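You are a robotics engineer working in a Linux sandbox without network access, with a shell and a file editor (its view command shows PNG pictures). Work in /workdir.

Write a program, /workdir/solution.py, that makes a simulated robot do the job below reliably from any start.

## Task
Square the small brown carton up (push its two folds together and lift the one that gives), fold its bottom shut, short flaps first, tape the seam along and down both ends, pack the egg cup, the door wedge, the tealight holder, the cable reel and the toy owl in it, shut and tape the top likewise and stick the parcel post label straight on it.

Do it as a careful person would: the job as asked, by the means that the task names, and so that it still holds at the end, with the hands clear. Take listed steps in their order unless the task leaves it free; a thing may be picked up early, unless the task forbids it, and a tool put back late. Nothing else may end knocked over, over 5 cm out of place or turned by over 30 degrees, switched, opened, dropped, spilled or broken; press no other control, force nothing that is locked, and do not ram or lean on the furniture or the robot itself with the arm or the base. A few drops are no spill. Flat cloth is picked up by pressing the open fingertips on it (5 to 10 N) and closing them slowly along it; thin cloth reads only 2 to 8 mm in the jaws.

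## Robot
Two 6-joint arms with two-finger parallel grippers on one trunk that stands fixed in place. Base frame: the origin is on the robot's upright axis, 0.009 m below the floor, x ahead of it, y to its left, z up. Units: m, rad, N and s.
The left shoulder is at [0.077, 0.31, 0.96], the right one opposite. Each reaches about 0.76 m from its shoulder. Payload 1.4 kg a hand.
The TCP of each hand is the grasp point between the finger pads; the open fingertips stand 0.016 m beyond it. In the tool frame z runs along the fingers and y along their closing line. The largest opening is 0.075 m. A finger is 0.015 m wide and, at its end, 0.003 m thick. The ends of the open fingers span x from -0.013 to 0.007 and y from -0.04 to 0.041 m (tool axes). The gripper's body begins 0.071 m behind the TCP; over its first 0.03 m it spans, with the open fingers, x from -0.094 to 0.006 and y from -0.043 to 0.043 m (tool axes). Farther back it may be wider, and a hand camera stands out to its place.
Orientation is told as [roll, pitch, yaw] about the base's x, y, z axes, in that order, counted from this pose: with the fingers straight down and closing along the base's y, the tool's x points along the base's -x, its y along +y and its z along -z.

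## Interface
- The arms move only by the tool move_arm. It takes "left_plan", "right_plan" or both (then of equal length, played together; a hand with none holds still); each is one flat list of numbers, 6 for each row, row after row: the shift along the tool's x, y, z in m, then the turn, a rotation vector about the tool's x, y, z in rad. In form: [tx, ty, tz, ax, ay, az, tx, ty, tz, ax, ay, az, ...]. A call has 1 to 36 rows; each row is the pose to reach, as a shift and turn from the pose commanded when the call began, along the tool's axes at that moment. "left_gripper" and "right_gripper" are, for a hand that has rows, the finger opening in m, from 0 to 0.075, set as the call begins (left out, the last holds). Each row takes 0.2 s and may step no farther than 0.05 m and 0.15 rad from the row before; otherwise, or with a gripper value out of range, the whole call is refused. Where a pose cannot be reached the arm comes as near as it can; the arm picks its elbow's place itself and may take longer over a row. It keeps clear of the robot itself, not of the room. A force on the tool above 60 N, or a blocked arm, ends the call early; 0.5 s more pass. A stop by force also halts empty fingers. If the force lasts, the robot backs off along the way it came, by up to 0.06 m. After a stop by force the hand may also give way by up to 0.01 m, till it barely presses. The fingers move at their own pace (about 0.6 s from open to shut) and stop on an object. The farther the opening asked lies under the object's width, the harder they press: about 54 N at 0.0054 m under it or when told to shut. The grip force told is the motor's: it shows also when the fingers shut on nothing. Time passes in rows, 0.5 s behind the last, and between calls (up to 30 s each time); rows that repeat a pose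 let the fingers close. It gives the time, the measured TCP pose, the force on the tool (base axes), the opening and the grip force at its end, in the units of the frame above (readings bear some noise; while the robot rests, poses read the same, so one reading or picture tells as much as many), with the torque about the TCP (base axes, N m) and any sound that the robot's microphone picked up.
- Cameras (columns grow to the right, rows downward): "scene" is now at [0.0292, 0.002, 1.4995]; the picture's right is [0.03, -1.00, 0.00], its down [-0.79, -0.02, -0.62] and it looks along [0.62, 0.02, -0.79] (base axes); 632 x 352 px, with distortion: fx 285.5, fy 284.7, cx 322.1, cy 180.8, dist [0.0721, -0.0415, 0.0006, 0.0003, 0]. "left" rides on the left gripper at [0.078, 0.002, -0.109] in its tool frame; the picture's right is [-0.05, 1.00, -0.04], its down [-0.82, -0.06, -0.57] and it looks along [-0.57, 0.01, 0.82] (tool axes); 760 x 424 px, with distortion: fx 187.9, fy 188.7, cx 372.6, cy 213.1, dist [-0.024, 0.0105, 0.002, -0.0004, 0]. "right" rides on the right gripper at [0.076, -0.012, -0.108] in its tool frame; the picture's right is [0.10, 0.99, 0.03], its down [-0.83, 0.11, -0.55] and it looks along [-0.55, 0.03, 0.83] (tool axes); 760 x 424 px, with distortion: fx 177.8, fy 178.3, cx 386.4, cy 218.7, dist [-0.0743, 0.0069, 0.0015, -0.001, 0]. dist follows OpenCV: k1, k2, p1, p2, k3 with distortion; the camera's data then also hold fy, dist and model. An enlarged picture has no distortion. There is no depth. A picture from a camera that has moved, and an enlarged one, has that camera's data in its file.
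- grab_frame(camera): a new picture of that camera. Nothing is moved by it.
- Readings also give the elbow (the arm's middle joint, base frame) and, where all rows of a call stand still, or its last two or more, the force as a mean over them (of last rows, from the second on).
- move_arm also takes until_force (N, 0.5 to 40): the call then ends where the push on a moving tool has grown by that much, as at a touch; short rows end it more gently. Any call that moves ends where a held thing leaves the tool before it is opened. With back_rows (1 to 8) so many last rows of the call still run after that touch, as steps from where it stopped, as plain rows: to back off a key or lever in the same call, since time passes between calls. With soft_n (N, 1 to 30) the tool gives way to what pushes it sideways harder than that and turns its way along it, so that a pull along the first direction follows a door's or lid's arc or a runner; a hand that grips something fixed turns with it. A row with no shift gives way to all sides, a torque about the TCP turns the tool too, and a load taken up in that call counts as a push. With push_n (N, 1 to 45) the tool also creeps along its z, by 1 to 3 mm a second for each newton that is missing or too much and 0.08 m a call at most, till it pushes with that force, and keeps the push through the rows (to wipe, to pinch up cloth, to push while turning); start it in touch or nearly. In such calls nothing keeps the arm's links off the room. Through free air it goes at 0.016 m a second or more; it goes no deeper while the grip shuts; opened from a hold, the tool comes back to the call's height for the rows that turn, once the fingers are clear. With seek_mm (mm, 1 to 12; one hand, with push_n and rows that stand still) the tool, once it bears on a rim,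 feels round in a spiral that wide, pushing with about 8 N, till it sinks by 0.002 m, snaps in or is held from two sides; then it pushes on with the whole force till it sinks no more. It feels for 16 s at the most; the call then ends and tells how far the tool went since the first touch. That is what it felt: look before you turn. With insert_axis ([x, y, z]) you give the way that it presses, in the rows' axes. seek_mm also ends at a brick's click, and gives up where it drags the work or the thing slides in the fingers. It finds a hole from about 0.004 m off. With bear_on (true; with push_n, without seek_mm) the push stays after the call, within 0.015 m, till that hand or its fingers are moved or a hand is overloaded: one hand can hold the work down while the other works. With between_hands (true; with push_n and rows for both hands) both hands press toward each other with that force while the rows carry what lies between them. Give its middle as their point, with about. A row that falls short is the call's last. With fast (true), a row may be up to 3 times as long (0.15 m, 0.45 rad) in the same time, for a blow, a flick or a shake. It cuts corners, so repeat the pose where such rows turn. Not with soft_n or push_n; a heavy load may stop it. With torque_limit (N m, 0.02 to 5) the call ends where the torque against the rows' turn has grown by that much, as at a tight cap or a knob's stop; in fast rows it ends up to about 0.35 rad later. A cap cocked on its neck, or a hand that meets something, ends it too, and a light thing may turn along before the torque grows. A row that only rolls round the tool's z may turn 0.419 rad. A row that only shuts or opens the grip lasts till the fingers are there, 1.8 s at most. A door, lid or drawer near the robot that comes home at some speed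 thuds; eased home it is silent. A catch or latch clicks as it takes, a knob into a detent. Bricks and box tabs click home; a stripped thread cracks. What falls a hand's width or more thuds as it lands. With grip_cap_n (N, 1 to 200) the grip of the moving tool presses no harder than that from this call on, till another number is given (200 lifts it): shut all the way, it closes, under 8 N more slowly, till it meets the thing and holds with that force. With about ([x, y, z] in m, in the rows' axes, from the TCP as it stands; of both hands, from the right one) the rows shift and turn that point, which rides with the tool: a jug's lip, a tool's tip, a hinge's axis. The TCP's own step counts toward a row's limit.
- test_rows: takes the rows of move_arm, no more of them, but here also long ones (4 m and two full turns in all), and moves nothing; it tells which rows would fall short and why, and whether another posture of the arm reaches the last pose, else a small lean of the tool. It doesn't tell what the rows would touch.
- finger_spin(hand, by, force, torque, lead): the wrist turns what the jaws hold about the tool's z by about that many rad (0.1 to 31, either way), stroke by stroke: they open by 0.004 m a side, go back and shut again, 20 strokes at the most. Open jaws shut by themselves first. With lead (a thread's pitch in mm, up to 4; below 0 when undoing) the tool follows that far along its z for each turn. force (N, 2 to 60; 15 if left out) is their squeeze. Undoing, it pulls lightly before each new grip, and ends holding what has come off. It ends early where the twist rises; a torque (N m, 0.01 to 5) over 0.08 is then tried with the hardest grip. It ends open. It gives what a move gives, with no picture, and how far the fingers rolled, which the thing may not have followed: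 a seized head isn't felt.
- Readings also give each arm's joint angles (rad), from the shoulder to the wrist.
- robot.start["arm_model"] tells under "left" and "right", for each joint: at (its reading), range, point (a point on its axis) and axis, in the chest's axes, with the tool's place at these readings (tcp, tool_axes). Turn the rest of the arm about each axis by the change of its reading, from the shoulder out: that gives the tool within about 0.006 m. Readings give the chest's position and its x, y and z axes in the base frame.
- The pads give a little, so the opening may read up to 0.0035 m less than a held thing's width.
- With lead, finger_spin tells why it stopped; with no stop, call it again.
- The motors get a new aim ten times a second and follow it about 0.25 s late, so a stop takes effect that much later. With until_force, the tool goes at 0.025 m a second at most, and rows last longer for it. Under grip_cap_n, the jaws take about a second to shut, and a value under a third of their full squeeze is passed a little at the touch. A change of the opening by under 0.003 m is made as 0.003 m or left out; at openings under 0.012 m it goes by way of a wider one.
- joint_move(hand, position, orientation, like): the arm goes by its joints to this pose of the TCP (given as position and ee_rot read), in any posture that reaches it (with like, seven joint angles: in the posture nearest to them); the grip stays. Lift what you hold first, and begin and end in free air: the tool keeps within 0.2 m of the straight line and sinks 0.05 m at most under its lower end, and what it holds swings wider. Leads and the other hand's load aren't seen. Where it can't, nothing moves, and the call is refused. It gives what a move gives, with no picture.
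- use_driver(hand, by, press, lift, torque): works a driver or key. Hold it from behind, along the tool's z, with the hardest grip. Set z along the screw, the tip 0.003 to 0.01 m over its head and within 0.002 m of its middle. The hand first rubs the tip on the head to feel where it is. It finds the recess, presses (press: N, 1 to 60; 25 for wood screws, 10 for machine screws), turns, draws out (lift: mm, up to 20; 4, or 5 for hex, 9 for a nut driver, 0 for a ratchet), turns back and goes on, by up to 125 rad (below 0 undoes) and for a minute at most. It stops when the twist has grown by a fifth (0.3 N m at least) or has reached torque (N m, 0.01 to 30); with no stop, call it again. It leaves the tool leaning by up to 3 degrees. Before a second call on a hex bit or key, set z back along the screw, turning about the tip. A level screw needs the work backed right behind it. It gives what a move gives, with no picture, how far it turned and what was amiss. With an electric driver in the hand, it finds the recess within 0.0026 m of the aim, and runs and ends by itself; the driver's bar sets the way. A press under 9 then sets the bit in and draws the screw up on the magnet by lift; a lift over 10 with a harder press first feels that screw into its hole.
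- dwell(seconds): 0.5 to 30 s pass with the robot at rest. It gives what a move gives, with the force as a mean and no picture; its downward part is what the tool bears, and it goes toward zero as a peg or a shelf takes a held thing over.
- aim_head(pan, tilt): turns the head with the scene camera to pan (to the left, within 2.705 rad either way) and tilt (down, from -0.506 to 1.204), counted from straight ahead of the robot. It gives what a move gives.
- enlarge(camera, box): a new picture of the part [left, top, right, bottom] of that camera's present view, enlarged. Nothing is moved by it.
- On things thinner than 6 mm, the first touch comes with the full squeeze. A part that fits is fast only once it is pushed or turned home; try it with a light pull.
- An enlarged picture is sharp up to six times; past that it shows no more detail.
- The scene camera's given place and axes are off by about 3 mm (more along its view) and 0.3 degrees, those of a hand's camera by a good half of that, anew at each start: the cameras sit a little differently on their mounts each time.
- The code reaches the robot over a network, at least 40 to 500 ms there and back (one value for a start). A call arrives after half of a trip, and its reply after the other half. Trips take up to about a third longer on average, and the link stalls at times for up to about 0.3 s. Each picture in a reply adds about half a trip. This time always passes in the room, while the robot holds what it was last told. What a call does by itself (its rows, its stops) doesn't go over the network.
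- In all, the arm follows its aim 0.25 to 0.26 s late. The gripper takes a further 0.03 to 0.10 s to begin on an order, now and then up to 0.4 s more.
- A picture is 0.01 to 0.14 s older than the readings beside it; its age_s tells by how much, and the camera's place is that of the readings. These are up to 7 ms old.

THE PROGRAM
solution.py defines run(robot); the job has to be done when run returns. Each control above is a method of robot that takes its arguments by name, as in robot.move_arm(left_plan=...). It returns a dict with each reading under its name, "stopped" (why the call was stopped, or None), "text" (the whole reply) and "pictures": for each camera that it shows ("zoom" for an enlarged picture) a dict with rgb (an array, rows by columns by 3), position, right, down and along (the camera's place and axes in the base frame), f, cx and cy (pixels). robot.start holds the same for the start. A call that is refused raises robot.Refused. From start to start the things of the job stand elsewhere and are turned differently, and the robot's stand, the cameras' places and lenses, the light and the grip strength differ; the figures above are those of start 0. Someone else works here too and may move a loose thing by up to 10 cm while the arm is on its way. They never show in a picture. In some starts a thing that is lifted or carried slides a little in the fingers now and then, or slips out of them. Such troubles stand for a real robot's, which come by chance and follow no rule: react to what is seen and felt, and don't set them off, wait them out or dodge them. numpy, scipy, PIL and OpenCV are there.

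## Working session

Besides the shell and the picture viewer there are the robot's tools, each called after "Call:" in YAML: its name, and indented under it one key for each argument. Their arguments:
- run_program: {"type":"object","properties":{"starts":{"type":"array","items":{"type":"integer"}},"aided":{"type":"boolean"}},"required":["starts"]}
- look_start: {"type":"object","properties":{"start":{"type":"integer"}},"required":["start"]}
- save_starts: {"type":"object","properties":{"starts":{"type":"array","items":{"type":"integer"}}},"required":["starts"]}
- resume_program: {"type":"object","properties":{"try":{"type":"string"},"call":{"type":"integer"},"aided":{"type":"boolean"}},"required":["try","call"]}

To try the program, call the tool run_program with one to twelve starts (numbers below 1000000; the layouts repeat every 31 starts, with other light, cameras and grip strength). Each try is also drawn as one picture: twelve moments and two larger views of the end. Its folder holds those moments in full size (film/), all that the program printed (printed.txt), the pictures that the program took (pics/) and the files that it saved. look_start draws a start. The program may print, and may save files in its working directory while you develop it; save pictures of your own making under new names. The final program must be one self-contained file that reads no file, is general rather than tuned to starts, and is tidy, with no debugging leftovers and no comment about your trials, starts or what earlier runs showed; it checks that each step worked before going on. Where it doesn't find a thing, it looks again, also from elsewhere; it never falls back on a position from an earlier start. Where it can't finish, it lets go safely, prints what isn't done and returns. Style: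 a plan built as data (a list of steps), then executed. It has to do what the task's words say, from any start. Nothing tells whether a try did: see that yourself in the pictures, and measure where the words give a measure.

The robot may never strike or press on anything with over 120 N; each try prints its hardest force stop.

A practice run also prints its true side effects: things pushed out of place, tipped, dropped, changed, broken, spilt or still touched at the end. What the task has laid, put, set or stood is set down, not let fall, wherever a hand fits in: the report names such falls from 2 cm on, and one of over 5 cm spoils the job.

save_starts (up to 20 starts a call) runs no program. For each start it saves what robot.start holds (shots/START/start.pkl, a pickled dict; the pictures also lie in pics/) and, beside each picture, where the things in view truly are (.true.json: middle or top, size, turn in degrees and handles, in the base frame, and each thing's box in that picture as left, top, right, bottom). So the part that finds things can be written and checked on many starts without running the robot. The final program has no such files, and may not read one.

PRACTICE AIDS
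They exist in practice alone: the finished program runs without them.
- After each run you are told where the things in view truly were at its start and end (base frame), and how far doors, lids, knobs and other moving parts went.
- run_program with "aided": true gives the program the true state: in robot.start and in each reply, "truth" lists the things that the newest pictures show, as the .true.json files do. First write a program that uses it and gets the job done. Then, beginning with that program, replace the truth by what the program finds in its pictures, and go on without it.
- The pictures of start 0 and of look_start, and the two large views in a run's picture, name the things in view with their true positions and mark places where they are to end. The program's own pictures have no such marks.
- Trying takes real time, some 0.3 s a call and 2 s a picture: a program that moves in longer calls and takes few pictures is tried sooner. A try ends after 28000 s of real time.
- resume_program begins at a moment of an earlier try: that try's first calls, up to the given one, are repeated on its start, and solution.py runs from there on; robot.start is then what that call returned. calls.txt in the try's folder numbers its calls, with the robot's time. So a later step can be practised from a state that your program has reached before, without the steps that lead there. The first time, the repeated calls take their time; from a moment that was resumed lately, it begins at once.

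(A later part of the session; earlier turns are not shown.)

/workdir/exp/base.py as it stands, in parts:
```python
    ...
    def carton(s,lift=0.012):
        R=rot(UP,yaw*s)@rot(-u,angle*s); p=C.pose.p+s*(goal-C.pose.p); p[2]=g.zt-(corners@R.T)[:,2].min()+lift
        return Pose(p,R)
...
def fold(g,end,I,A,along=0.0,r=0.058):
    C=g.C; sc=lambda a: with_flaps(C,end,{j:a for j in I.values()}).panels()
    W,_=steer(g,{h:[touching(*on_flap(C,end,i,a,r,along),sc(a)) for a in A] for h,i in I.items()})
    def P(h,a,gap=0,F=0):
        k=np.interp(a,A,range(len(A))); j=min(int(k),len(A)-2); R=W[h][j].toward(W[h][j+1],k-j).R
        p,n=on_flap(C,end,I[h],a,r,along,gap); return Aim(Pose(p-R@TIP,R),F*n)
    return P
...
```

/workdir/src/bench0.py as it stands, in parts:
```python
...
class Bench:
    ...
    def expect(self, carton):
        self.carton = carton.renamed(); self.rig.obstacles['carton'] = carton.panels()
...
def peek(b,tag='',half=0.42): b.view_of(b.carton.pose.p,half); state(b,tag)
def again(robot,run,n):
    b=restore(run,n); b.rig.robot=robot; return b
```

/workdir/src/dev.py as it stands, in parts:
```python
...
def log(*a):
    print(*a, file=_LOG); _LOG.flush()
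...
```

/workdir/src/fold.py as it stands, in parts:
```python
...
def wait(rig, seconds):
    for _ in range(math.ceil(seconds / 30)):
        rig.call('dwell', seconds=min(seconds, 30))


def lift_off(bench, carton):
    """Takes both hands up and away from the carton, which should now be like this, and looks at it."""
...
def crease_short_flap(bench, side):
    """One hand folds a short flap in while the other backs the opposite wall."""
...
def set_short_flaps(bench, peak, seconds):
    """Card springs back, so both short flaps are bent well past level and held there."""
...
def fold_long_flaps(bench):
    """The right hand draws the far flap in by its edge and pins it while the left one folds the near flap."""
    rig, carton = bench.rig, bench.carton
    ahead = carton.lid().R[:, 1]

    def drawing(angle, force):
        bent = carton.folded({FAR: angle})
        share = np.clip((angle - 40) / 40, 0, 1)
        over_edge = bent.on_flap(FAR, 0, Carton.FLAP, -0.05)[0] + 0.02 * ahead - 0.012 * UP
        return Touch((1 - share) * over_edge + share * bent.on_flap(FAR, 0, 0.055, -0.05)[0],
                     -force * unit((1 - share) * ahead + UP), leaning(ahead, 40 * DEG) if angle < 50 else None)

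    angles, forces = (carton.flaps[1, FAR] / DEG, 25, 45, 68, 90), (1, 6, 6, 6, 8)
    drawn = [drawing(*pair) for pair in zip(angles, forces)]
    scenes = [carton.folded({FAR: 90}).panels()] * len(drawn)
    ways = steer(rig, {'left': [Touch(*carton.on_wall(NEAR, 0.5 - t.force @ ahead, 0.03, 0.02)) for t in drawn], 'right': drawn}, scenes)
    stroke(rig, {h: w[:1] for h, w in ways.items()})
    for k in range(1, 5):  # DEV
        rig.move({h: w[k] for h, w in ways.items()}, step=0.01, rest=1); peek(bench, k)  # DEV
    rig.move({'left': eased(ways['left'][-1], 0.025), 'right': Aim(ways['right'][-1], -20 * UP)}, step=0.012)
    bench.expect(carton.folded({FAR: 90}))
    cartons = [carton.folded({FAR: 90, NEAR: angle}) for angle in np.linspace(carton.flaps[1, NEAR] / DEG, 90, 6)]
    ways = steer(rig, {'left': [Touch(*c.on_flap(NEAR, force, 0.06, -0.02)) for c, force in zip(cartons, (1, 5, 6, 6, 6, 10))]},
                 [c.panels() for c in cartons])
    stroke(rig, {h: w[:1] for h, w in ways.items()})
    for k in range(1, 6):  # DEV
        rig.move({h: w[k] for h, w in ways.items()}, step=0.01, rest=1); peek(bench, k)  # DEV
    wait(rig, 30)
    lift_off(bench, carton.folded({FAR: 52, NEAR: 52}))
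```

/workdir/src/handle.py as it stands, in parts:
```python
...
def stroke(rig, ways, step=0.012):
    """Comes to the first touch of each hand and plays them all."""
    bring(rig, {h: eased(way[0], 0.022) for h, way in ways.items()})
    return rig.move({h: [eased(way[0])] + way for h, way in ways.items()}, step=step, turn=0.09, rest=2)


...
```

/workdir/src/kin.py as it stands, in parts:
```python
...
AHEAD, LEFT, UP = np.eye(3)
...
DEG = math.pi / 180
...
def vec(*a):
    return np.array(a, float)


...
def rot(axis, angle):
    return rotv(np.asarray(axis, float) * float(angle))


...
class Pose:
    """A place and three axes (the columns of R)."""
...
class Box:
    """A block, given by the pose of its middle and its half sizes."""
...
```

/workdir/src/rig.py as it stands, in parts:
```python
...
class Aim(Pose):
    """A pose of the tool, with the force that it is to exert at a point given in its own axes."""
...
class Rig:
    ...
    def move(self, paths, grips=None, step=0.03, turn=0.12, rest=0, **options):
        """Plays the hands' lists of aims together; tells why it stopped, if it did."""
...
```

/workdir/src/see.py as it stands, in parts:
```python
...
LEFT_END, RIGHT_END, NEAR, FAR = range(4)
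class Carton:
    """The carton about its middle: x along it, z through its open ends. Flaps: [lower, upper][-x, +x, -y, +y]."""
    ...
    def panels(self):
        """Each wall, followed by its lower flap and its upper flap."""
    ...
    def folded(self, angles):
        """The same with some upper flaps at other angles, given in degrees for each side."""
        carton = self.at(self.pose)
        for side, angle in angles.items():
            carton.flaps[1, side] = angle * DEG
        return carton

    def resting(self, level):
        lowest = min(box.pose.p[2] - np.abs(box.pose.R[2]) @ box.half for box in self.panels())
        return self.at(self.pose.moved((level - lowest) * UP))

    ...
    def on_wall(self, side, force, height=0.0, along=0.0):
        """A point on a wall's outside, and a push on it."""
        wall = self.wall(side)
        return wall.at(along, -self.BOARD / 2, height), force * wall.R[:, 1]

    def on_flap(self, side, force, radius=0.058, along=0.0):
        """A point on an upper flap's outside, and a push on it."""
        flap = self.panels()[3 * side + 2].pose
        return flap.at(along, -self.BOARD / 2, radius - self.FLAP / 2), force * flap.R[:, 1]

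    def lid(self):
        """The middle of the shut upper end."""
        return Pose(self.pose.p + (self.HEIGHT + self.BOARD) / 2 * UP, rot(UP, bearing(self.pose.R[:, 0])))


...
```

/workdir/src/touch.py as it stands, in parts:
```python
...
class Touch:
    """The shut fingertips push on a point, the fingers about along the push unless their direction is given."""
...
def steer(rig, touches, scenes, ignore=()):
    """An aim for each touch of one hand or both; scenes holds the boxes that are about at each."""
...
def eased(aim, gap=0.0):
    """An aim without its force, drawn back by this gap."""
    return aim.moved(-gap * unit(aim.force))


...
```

```bash
cd /workdir && python3 - <<'E'
s=open('src/fold.py').read()
s=s.replace("""    scenes = [carton.folded({FAR: 90}).panels()] * len(drawn)
""","""    cartons = [carton.folded({FAR: 90, NEAR: angle}) for angle in np.linspace(carton.flaps[1, NEAR] / DEG, 90, 6)]
    left_half = Box(carton.lid() * Pose([-0.1, 0, 0.15]), (0.12, 0.2, 0.15))
    scenes = [cartons[0].panels()] * len(drawn)
""")
s=s.replace("""    rig.move({'left': eased(ways['left'][-1], 0.025), 'right': Aim(ways['right'][-1], -20 * UP)}, step=0.012)
    bench.expect(carton.folded({FAR: 90}))
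    cartons = [carton.folded({FAR: 90, NEAR: angle}) for angle in np.linspace(carton.flaps[1, NEAR] / DEG, 90, 6)]
    ways = steer(rig, {'left': [Touch(*c.on_flap(NEAR, force, 0.06, -0.02)) for c, force in zip(cartons, (1, 5, 6, 6, 6, 10))]},
                 [c.panels() for c in cartons])
    stroke(rig, {h: w[:1] for h, w in ways.items()})
""","""    rig.move({'left': eased(ways['left'][-1], 0.025)}, step=0.012)
    bench.expect(cartons[0])
    pushes = [Touch(*c.on_flap(NEAR, force, 0.06, -0.02)) for c, force in zip(cartons, (1, 5, 6, 6, 6, 10))]
    ways = steer(rig, {'left': pushes, 'right': [Touch(drawn[-1].point, -20 * UP - 0.5 * (t.force @ ahead) * ahead) for t in pushes]},
                 [c.panels() for c in cartons])
    rig.move({'right': ways['right'][0]}, step=0.012, turn=0.09)
    stroke(rig, {'left': ways['left'][:1]})
""")
s=s.replace("""    left_half = Box(carton.lid() * Pose([-0.1, 0, 0.15]), (0.12, 0.2, 0.15))
""","")
open('src/fold.py','w').write(s)
E
cat > exp/t1.py <<'E'
def run(robot):
    b=again(robot,'044',460); g=b.rig
    for x in (.36,.42,.5):
        log('---- x',x)
        b.expect(Carton(Pose([x,-.18,0],rot(UP,-90*DEG)),90*DEG,[[math.pi/2]*4,[0]*4]).resting(b.level)); b.spot=vec(x,-.18)
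        crease_short_flap(b,0); crease_short_flap(b,1); set_short_flaps(b,138,90)
        fold_long_flaps(b)
E
./mk t1 && python3 src/fake.py 044 460
```

```text
---- x 0.36
steer {'left': array([0.1, 0. , 0. , 0. , 0. , 0.1]), 'right': array([0., 0., 0., 0., 0., 0.])}
steer {'right': array([0.1, 0. , 0. , 0. , 0. , 0.1]), 'left': array([0., 0., 0., 0., 0., 0.])}
steer {'left': array([0. , 0. , 0. , 0.1, 0.2, 0.4, 0.2]), 'right': array([0. , 0. , 0. , 0.1, 0.1, 0.2, 1.2])}
steer {'left': array([0.5, 0.5, 0.5, 0.5, 0.5]), 'right': array([0.1, 0.1, 0.1, 0.1, 0. ])}
steer {'left': array([0.1, 0. , 0. , 0. , 0.1, 0.1]), 'right': array([0., 0., 0., 0., 0., 0.])}
---- x 0.42
steer {'left': array([0.1, 0. , 0. , 0. , 0. , 0.1]), 'right': array([0., 0., 0., 0., 0., 0.])}
steer {'right': array([0.1, 0.1, 0. , 0. , 0. , 0.1]), 'left': array([0., 0., 0., 0., 0., 0.])}
steer {'left': array([0. , 0. , 0. , 0.1, 0.1, 0.2, 1.2]), 'right': array([0. , 0. , 0. , 0.1, 0.1, 0.2, 0.2])}
steer {'left': array([0.1, 0.1, 0.1, 0.1, 0.1]), 'right': array([0.1, 0.1, 0.1, 0.1, 0. ])}
steer {'left': array([0.1, 0. , 0. , 0. , 0. , 0.1]), 'right': array([0., 0., 0., 0., 0., 0.])}
---- x 0.5
steer {'left': array([0.1, 0. , 0. , 0. , 0. , 0.1]), 'right': array([0., 0., 0., 0., 0., 0.])}
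steer {'right': array([0.1, 0. , 0. , 0. , 0. , 0.1]), 'left': array([0., 0., 0., 0., 0., 0.])}
steer {'left': array([0. , 0. , 0.1, 0.2, 0.2, 1.1, 2.4]), 'right': array([0. , 0. , 0. , 0.1, 0.1, 0.1, 0.2])}
steer {'left': array([0., 0., 0., 0., 0.]), 'right': array([0.1, 0.1, 0.1, 0.1, 0. ])}
steer {'left': array([0.1, 0. , 0. , 0. , 0.1, 0.1]), 'right': array([0., 0., 0., 0., 0., 0.])}
sim 350 s, cpu 23 sTraceback (most recent call last):
  File "/workdir/src/fake.py", line 33, in <module>
    try: G['run'](r)
         ~~~~~~~~^^^
  File "/workdir/solution.py", line 1369, in run
    fold_long_flaps(b)
    ~~~~~~~~~~~~~~~^^^
  File "/workdir/solution.py", line 1236, in fold_long_flaps
    rig.move({'right': ways['right'][0]}, step=0.012, turn=0.09)
    ~~~~~~~~^^^^^^^^^^^^^^^^^^^^^^^^^^^^^^^^^^^^^^^^^^^^^^^^^^^^
  File "/workdir/solution.py", line 428, in move
    rows = {h: self.commands(h, rows[h]) for h in paths}
               ~~~~~~~~~~~~~^^^^^^^^^^^^
  File "/workdir/solution.py", line 404, in commands
    raise Failed('the %s arm cannot reach there' % hand)
<run_path>.Failed: the right arm cannot reach there
```

```bash
cd /workdir && python3 - <<'E'
s=open('src/fold.py').read()
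i=s.index("    angles, forces = (carton.flaps[1, FAR]")
s=s[:i]+'''    drawn = [drawing(*pair) for pair in zip((carton.flaps[1, FAR] / DEG, 25, 45, 68, 90), (1, 6, 6, 6, 8))]
    backed = [Touch(*carton.on_wall(NEAR, 0.5 - t.force @ ahead, 0.03, 0.02)) for t in drawn]
    cartons = [carton.folded({FAR: 90, NEAR: angle}) for angle in np.linspace(carton.flaps[1, NEAR] / DEG, 90, 6)]
    pushed = [Touch(*c.on_flap(NEAR, force, 0.06, -0.02)) for c, force in zip(cartons, (1, 5, 6, 6, 6, 10))]
    pinned = [Touch(drawn[-1].point, -18 * UP - 0.5 * (t.force @ ahead) * ahead) for t in pushed]
    ways = steer(rig, {'left': backed + pushed, 'right': drawn + pinned}, [c.panels() for c in cartons[:1] * 5 + cartons])
    left, right = ways['left'], ways['right']
    stroke(rig, {h: w[:1] for h, w in ways.items()})
    for k in range(1, 5):  # DEV
        rig.move({h: w[k] for h, w in ways.items()}, step=0.01, rest=1); peek(bench, k)  # DEV
    rig.move({'left': [eased(left[4], 0.02), eased(left[5], 0.02), eased(left[5])], 'right': right[5]}, step=0.012)
    for k in range(6, 11):  # DEV
        rig.move({h: w[k] for h, w in ways.items()}, step=0.01, rest=1); peek(bench, k)  # DEV
    wait(rig, 30)
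    lift_off(bench, carton.folded({FAR: 52, NEAR: 52}))
'''
open('src/fold.py','w').write(s)
E
./mk t1 && python3 src/fake.py 044 460 | grep -A1 "0.5, 0.5\|, 0. , 0. , 0. , 0. , 0. , 0\|sim" ; ./mk e16 && python3 src/fake.py 044 460
```

```text
steer {'left': array([0.5, 0.5, 0.5, 0.5, 0.5, 0.1, 0.1, 0.1, 0.1, 0.1, 0.1]), 'right': array([0.1, 0.1, 0.1, 0.1, 0. , 0. , 0. , 0. , 0. , 0. , 0. ])}
---- x 0.42
--
steer {'left': array([0.1, 0.1, 0.1, 0.1, 0.1, 0.1, 0. , 0. , 0. , 0.1, 0.2]), 'right': array([0.1, 0.1, 0.1, 0.1, 0. , 0. , 0. , 0. , 0. , 0. , 0. ])}
---- x 0.5
--
steer {'left': array([0. , 0. , 0. , 0. , 0. , 0. , 0. , 0. , 0. , 0.1, 0.2]), 'right': array([0.1, 0.1, 0.1, 0.1, 0. , 0. , 0. , 0. , 0. , 0. , 0. ])}
sim 359 s, cpu 22 s
steer {'left': array([0., 0., 0., 0.]), 'right': array([0.1, 0.1, 0.1, 0.1])}
steer {'left': array([0.1, 0. , 0. , 0. , 0. , 0.1]), 'right': array([0., 0., 0., 0., 0., 0.])}
steer {'right': array([0.1, 0.1, 0. , 0. , 0. , 0.1]), 'left': array([0., 0., 0., 0., 0., 0.])}
steer {'left': array([0. , 0. , 0. , 0.1, 0.1, 0.2, 0.4]), 'right': array([0. , 0. , 0. , 0.1, 0.1, 0.2, 1.3])}
== CHECKPOINT 487 short
steer {'left': array([0.3, 0.3, 0.3, 0.3, 0.3, 0.1, 0.1, 0. , 0. , 0.1, 0.1]), 'right': array([0.1, 0.1, 0.1, 0.1, 0. , 0. , 0. , 0. , 0. , 0. , 0. ])}
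== CHECKPOINT 514 long
choose left (0, 35) 0.10 [0. 0.]
== CHECKPOINT 536 one
steer {'left': array([0. , 0. , 0. , 0.1]), 'right': array([0. , 0. , 0. , 0.1])}
steer {'left': array([0.2, 0. , 0. , 0. , 0.1, 0.1]), 'right': array([0.1, 0.1, 0. , 0. , 0.1, 0.1])}
steer {'left': array([0.1, 0. , 0. , 0. ]), 'right': array([0.2, 0.1, 0.1, 0. ])}
choose left (0, 35) 0.10 [0. 0.]
== CHECKPOINT 571 two
sim 321 s, cpu 13 s
```

Call:
resume_program:
  try: "044_start6"
  call: 460
  aided: true

```text
start 6: the program ran to its end; ended at 1561 s after 60 calls; force stops 0; side effects: none; picture: runs/045_start6/film.png
truly, at the start (base frame, m): small brown carton middle [0.425, -0.142, 0.747], turned -108.0 degrees; egg cup middle [0.553, 0.073, 0.771], turned -117.0 degrees; small brown carton inside top [0.382, -0.128, 0.823], turned -108.0 degrees; door wedge middle [0.495, 0.215, 0.765], turned -164.0 degrees; tealight holder middle [0.479, 0.135, 0.765], turned 154.0 degrees; cable reel middle [0.552, 0.139, 0.762], turned 97.0 degrees; toy owl middle [0.485, 0.058, 0.77], turned -80.0 degrees; parcel post label middle [0.663, -0.077, 0.82], turned -96.0 degrees; small brown carton left bottom flap middle [0.354, -0.083, 0.753], turned to 0.0 degrees (shut 90.0, open 0.0); small brown carton front bottom flap middle [0.34, -0.115, 0.747], turned to 0.0 degrees (shut 90.0, open 0.0); small brown carton left wall middle [0.435, -0.108, 0.753], turned to 2.0 degrees (shut 90.0, open 0.0); small brown carton back bottom flap middle [0.295, -0.258, 0.756], turned to 0.0 degrees (shut 90.0, open 0.0); small brown carton back wall middle [0.379, -0.285, 0.756], turned to 178.0 degrees (shut 90.0, open 0.0); small brown carton right bottom flap middle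 [0.288, -0.292, 0.749], turned to -0.0 degrees (shut 90.0, open 0.0); small brown carton left top flap middle [0.516, -0.134, 0.753], turned to 0.0 degrees (shut 90.0, open 0.0); small brown carton front top flap middle [0.509, -0.168, 0.747], turned to 0.0 degrees (shut 90.0, open 0.0)
truly, at the end (base frame, m): small brown carton middle [0.371, -0.173, 0.797], turned 53.0 degrees; door wedge middle [0.429, -0.295, 0.768], turned 46.0 degrees; cable reel middle [0.381, -0.254, 0.765], turned 45.0 degrees; toy owl middle [0.481, -0.204, 0.773], turned 32.0 degrees; parcel post label middle [0.663, -0.077, 0.82], turned -96.0 degrees; blue tape gun middle [0.341, -0.708, 0.774], turned -115.0 degrees; small brown carton left wall middle [0.365, -0.307, 0.797], turned to 89.1 degrees (shut 90.0, open 0.0); small brown carton left top flap middle [0.387, -0.277, 0.848], turned to 83.8 degrees (shut 90.0, open 0.0)
truly, parts that move: small brown carton left bottom flap turns from 90 (shut) to 0 (open) degrees: 0 at the start, 0 to 96.3 on the way, 89.7 at the end; small brown carton front bottom flap turns from 90 (shut) to 0 (open) degrees: 0 at the start, 0 to 90.6 on the way, 90 at the end; small brown carton left wall turns from 90 (shut) to 0 (open) degrees: 2 at the start, 2 to 89.1 on the way, 89.1 at the end; small brown carton back bottom flap turns from 90 (shut) to 0 (open) degrees: 0 at the start, 0 to 90.5 on the way, 90 at the end; small brown carton back wall turns from 90 (shut) to 0 (open) degrees: 178 at the start, 90.9 to 178 on the way, 90.9 at the end; small brown carton right bottom flap turns from 90 (shut) to 0 (open) degrees: -0 at the start, -0 to 94.2 on the way, 89.7 at the end; small brown carton left top flap turns from 90 (shut) to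 0 (open) degrees: 0 at the start, -0.7 to 138.5 on the way, 83.8 at the end; small brown carton front top flap turns from 90 (shut) to 0 (open) degrees: 0 at the start, 0 to 19.5 on the way, 6.9 at the end
```

```bash
cd /workdir && A=1 ./lg 045 260 | sed -E 's/ ?\b[a-z]bf:-?[0-9]+\??//g'; ./zs - 5 380
```

```text
runs/045_start6
steer {'left': array([0., 0., 0., 0.]), 'right': array([0.1, 0.1, 0.1, 0.1])}
>> shoved btf:-4 bw:90 ftf:0? ltf:0? lw:89 rtf:-1 rw:89 [0.27, -0.323, 0.797] 95.0 90 [-0.3 -4.1 -1.4] [0.7 6.5 0.3]
carton [ 0.386 -0.1918 0.7985] yaw -89.6 corner 89.2 [90. 90. 90. 90. -2. 0. 0. -5.] 0.94 off [ 6. -2.] 0.4 | 91.0 btf:-4 bw:90 ftf:0 ltf:0 lw:89 rtf:-1 rw:89
steer {'left': array([0.1, 0. , 0. , 0. , 0. , 0.1]), 'right': array([0., 0., 0., 0., 0., 0.])}
>> creased btf:-4 bw:90 ftf:0 ltf:0 lw:89 rtf:92 rw:89 [0.31, -0.191, 0.797] 90.0 90 [-0. -1.7 -4.6] [ 0.3 0.8 -0. ]
carton [ 0.386 -0.1892 0.7987] yaw -89.8 corner 89.1 [90. 90. 90. 90. 47. 0. 0. -5.] 0.91 off [-0. 3.] -0.2 | 90.0 btf:-4 bw:90 ftf:0 ltf:0 lw:89 rtf:47 rw:89
steer {'right': array([0.1, 0.1, 0. , 0. , 0. , 0.1]), 'left': array([0., 0., 0., 0., 0., 0.])}
>> creased btf:-4 bw:90 ftf:0 ltf:91 lw:89 rtf:47 rw:89 [0.31, -0.191, 0.797] 90.0 90 [ 0.5 -1.5 -0.4] [ 0.6 3.5 -4.8]
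carton [ 0.3862 -0.1878 0.7982] yaw -89.8 corner 89.1 [90. 90. 90. 90. 47. 48. 0. -5.] 0.91 off [0. 1.] -0.1 | 90.0 btf:-4 bw:90 ftf:0 ltf:47 lw:89 rtf:47 rw:89
steer {'left': array([0. , 0. , 0. , 0.1, 0.1, 0.2, 0.5]), 'right': array([0. , 0. , 0. , 0.1, 0.1, 0.2, 1.3])}
>> peak btf:-4 bw:90 ftf:0 ltf:138 lw:89 rtf:140 rw:89 [0.31, -0.19, 0.797] 90.0 90 [ 0.1 2.5 -3.1] [ 0.2 -2. -2. ]
>> held btf:-4? bw:90 ftf:0? ltf:138 lw:89 rtf:140 rw:89 [0.31, -0.189, 0.797] 90.0 90 [ 0.1 2.4 -3.3] [ 0.2 -2. -2. ]
carton [ 0.3863 -0.1879 0.7983] yaw -89.8 corner 89.1 [90. 90. 90. 90. 90. 90. 0. -5.] 0.93 off [ 0. -0.] 0.0 | 90.0 btf:-4 bw:90 ftf:0 ltf:83 lw:89 rtf:85 rw:89?
== CHECKPOINT 491 short
steer {'left': array([0.1, 0.1, 0.1, 0.1, 0.1, 0.1, 0.1, 0. , 0. , 0.1, 0.1]), 'right': array([0.1, 0.1, 0.1, 0.1, 0. , 0. , 0. , 0. , 0. , 0. , 0. ])}
>> 1 btf:25 bw:90 ftf:0 ltf:83 lw:89 rtf:85 rw:89? [0.31, -0.189, 0.797] 90.0 90 [3.5 0. 0.2] [-4.2 0.1 -2.7]
>> 2 btf:43 bw:90 ftf:0 ltf:85 lw:89 rtf:87 rw:89? [0.31, -0.189, 0.797] 90.0 90 [ 3.6 -0.1 -0.1] [-5.1 -0.4 -2. ]
>> 3 btf:43 bw:90 ftf:0 ltf:85 lw:89 rtf:87 rw:89? [0.31, -0.19, 0.797] 90.0 90 [ 1.7 -0.2 -0.2] [-5.1 -0.4 -3.3]
>> 4 btf:33 bw:90 ftf:0 ltf:83 lw:89 rtf:86 rw:89? [0.301, -0.185, 0.797] 86.0 90 [ 2.8 -0.7 -1.5] [-4.2 0.6 -5.9]
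>> 6 btf:28 bw:90 ftf:14 ltf:83 lw:89 rtf:85 rw:89? [0.303, -0.167, 0.797] 75.0 90 [ 7.7 -1.9 -2.8] [ -6.7 1.1 -10.8]
>> 7 btf:28 bw:90 ftf:19 ltf:83 lw:89 rtf:85 rw:89? [0.322, -0.151, 0.797] 65.0 90 [ 7.9 -2.9 -3.9] [ -7.4 1.8 -10.1]
>> 8 btf:28 bw:90 ftf:8 ltf:83 lw:89 rtf:85 rw:89? [0.339, -0.143, 0.797] 59.0 90 [ 9. -4. -4.6] [ -7.1 2.4 -10.4]
>> 9 btf:28 bw:90 ftf:7 ltf:83 lw:89 rtf:85 rw:89? [0.34, -0.143, 0.797] 59.0 90 [11.8 -6. -8.7] [ -6.1 2.7 -11.1]
>> 10 btf:28 bw:90 ftf:7 ltf:83 lw:89 rtf:85 rw:89? [0.343, -0.144, 0.797] 58.0 90 [ 13.2 -7.5 -16.1] [ -5.3 3.1 -11.1]
carton [ 0.4182 -0.1958 0.7983] yaw -85.4 corner 99.5 [90. 90. 90. 90. 90. 90. 52. 50.] 0.20 off [32. -8.] 4.4 | 53.0 btf:21 bw:90 ftf:6 ltf:83 lw:89 rtf:85 rw:89?
== CHECKPOINT 520 long
17
```

View /workdir/tmp/a.png

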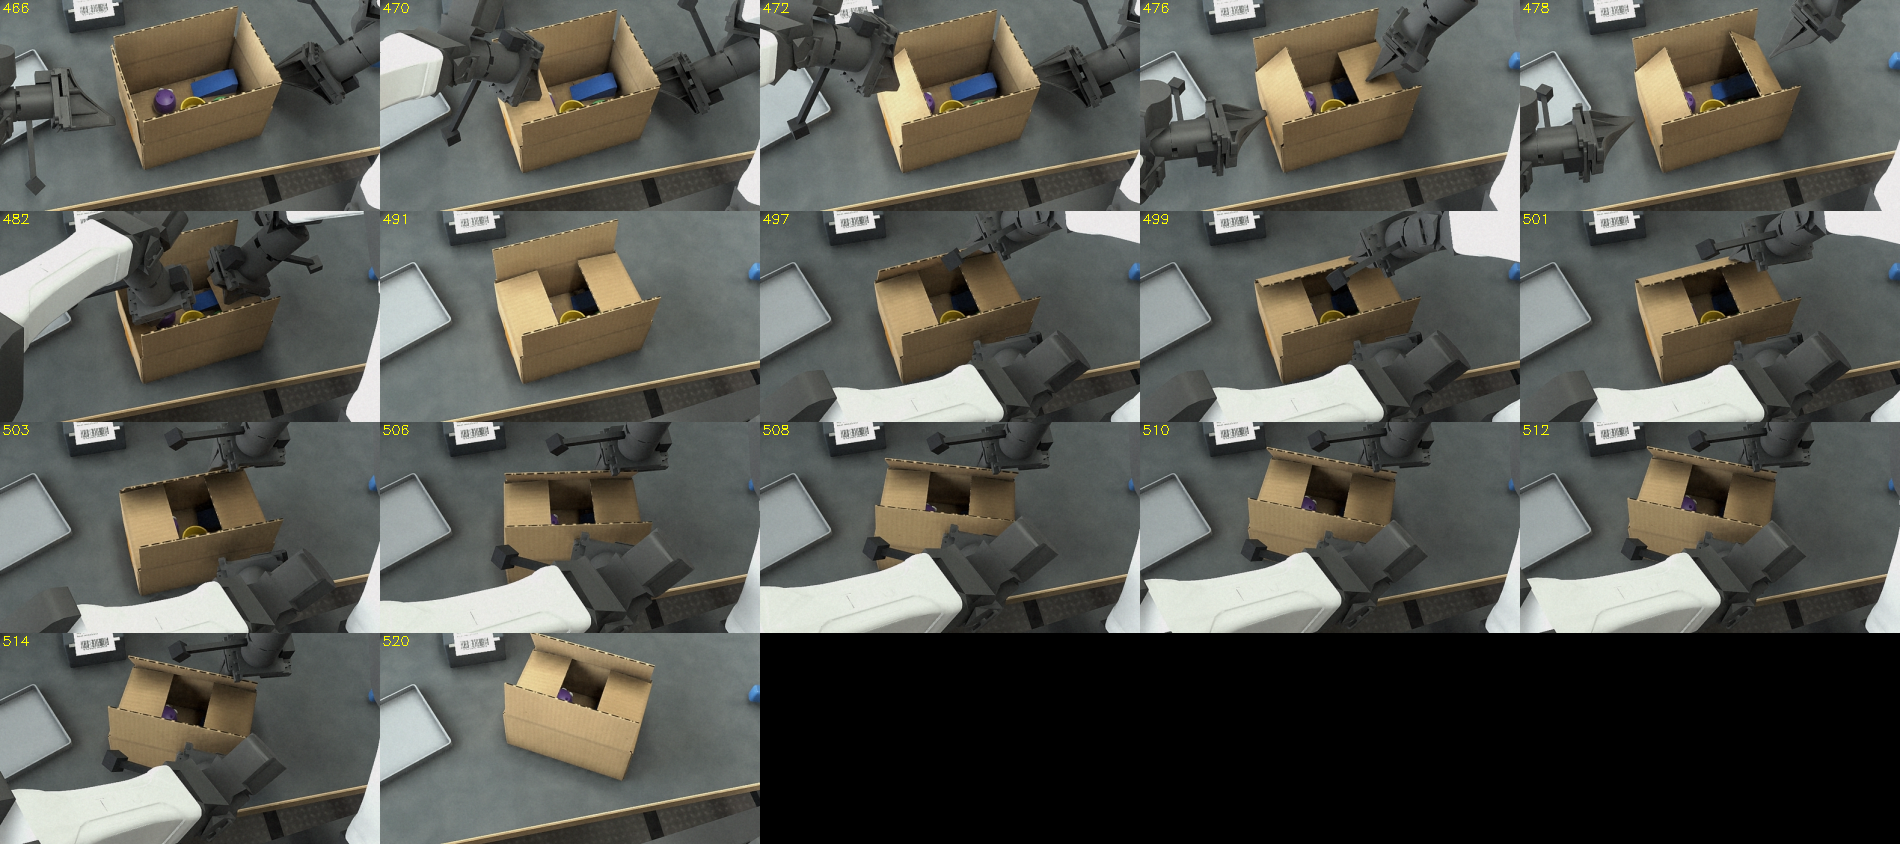

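```bash
cd /workdir && cat exp/e9.py && A=1 ./lg 032 220 | sed -E 's/ ?\b[a-z]tf:-?[0-9]+\??//g' | head -40; grep -A3 '^#\(496\|498\|500\|502\) ' runs/045_start6/log.txt | grep '^     r'
```

```text
def run(robot):
    g=again(robot,'031',141); C=g.C; C.pose=Pose([0.359,-0.18,C.pose.p[2]],C.pose.R); C.corner=88*DEG; C.flaps[0]=vec(95,93,8,53)*DEG; C=locate(g,C)
    pk=lambda: peek(g,C.pose.p+0.05*UP,0.42); v=-C.pose.R[:,1]; log(v)
    A=[8,25,45,68,90]; sc=lambda a: with_flaps(C,0,{2:90,3:90}).panels()
    def pt(a):
        b=with_flaps(C,0,{2:a}).panels()[7]; e=b.pose.at(0.04,0,-0.0378); w=np.clip((a-40)/40,0,1)
        return (1-w)*(e+0.026*v-0.008*UP)+w*on_flap(C,0,2,a,0.055,0.04)[0]
    S=[]
    for a in A:
        s=touching(pt(a),-UP,sc(a)); s.cost+=(a<50)*20*(TURNS[:,:,2]@unit(v+UP)+0.1)**2; S.append(s)
    pl=on_flap(C,0,3,90,0.06,0.05)[0]
    W,_=steer(g,{'right':S,'left':[touching(pl,-UP,with_flaps(C,0,{2:a,3:90}).panels()) for a in A]}); log(W)
    RL=W['left'][0].R; L=lambda a,gap=0: Pose(on_flap(C,0,3,a,0.06,0.05,gap)[0]-RL@TIP,RL)
    g.travel('left',L(53,0.015),0); g.move({'left':[L(53),Aim(L(70),-3*UP),Aim(L(90),-15*UP)]},step=0.01); state(g)
    g.obstacles['carton']=with_flaps(C,0,{3:90}).panels()
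    g.travel('right',W['right'][0].moved(0.03*UP+0.01*v),0); g.move({'right':W['right'][0]},step=0.01); pk(); state(g)
    for k,f in enumerate([unit(v+UP)*6,unit(v+UP)*6,unit(.4*v+UP)*6,UP*8]):
        g.move({'right':Aim(W['right'][k+1],-f),'left':Aim(W['left'][k+1],-15*UP)},step=0.01,rest=1); pk(); state(g)
    g.call('dwell',seconds=30)
    g.move({h:[W[h][-1],W[h][-1].moved(0.07*UP)] for h in HANDS},step=0.015)
    C.flaps[0,2:]=53*DEG; g.obstacles['carton']=C.panels()
    for h in HANDS: g.travel(h,PARK[h])
    locate(g,C); checkpoint(g,g,'long')
    take_gun(g); g.look('right'); checkpoint(g,g,'gun')
runs/032_start6
locate [ 0.3569 -0.182 0.8723] yaw -90.6 corner 88.7 [95. 93. 8. 53. -0. 1. 0. 1.] 0.99 | front [ 0.2801 -0.1795 0.8719] [0.282, -0.18, 0.871] -90.0 bbf:8 bw:91 fbf:53 lbf:96 lw:88 rbf:93 rw:88
[ 0.9999 -0.0097 0.0055]
steer 0.14 {'right': array([0.1, 0.1, 0.1, 0.1, 0.1]), 'left': array([0., 0., 0., 0., 0.])}
{'right': [[0.4423 -0.2302 0.9976 | 23.8 -44.2 15.1], [0.4209 -0.2300 0.9911 | 23.8 -44.2 15.1], [0.3988 -0.2298 0.9758 | 23.8 -44.2 15.1], [0.3802 -0.2298 0.9559 | 23.8 -44.2 15.1], [0.3722 -0.2298 0.9381 | 23.8 -44.2 1
>> bbf:8 bw:91 fbf:90 lbf:96 lw:88 rbf:93 rw:88 [0.285, -0.18, 0.871] -90.0 90 [-2.4 0.7 16.2] [ 0.9 -0.4 -0.5]
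>> bbf:8 bw:91 fbf:90 lbf:96 lw:88 rbf:93 rw:88 [0.285, -0.18, 0.871] -90.0 90 [-1.4 -0.4 16. ] [ 0.9 -1. 1.6]
>> bbf:27 bw:91 fbf:90 lbf:96 lw:88 rbf:93 rw:88 [0.284, -0.18, 0.871] -90.0 90 [-2. 0.8 17.3] [ 3.4 -1.8 5.1]
>> bbf:41 bw:91 fbf:90 lbf:96 lw:88 rbf:93 rw:88 [0.283, -0.18, 0.871] -90.0 90 [-1.8 -0.1 16.5] [ 4.3 -0.1 5.4]
>> bbf:66 bw:91 fbf:90 lbf:96 lw:88 rbf:93 rw:88 [0.283, -0.18, 0.871] -90.0 90 [-1.6 0.6 17. ] [3. 0.2 4.9]
>> bbf:90 bw:91 fbf:90 lbf:96 lw:88 rbf:93 rw:88 [0.283, -0.18, 0.871] -90.0 90 [-0.6 -0.5 16. ] [0. 0.6 7.7]
locate [ 0.3619 -0.1818 0.872 ] yaw -91.7 corner 89.6 [95. 93. 53. 52. -0. 0. 0. -0.] 0.73 | front [ 0.2852 -0.179 0.8718] [0.287, -0.18, 0.871] -92.0 bbf:53 bw:90 fbf:53 lbf:96 lw:89 rbf:93 rw:
== CHECKPOINT 162 long
== CHECKPOINT 167 gun
     r [0.4456 -0.2395 0.9095 | 32.6 0.1 -78.3] F[5.6, 0.7, 3.3] w0.0000
     r [0.4249 -0.2390 0.8964 | 33.2 0.0 -78.4] F[4.6, 1.7, 2.3] w0.0000
     r [0.4264 -0.2410 0.8948 | 23.8 6.8 -91.2] F[2.9, 0.6, 4.9] w0.0000
     r [0.4417 -0.2454 0.8739 | 10.6 5.7 -97.8] F[5.0, -0.4, 5.2] w0.0000
```

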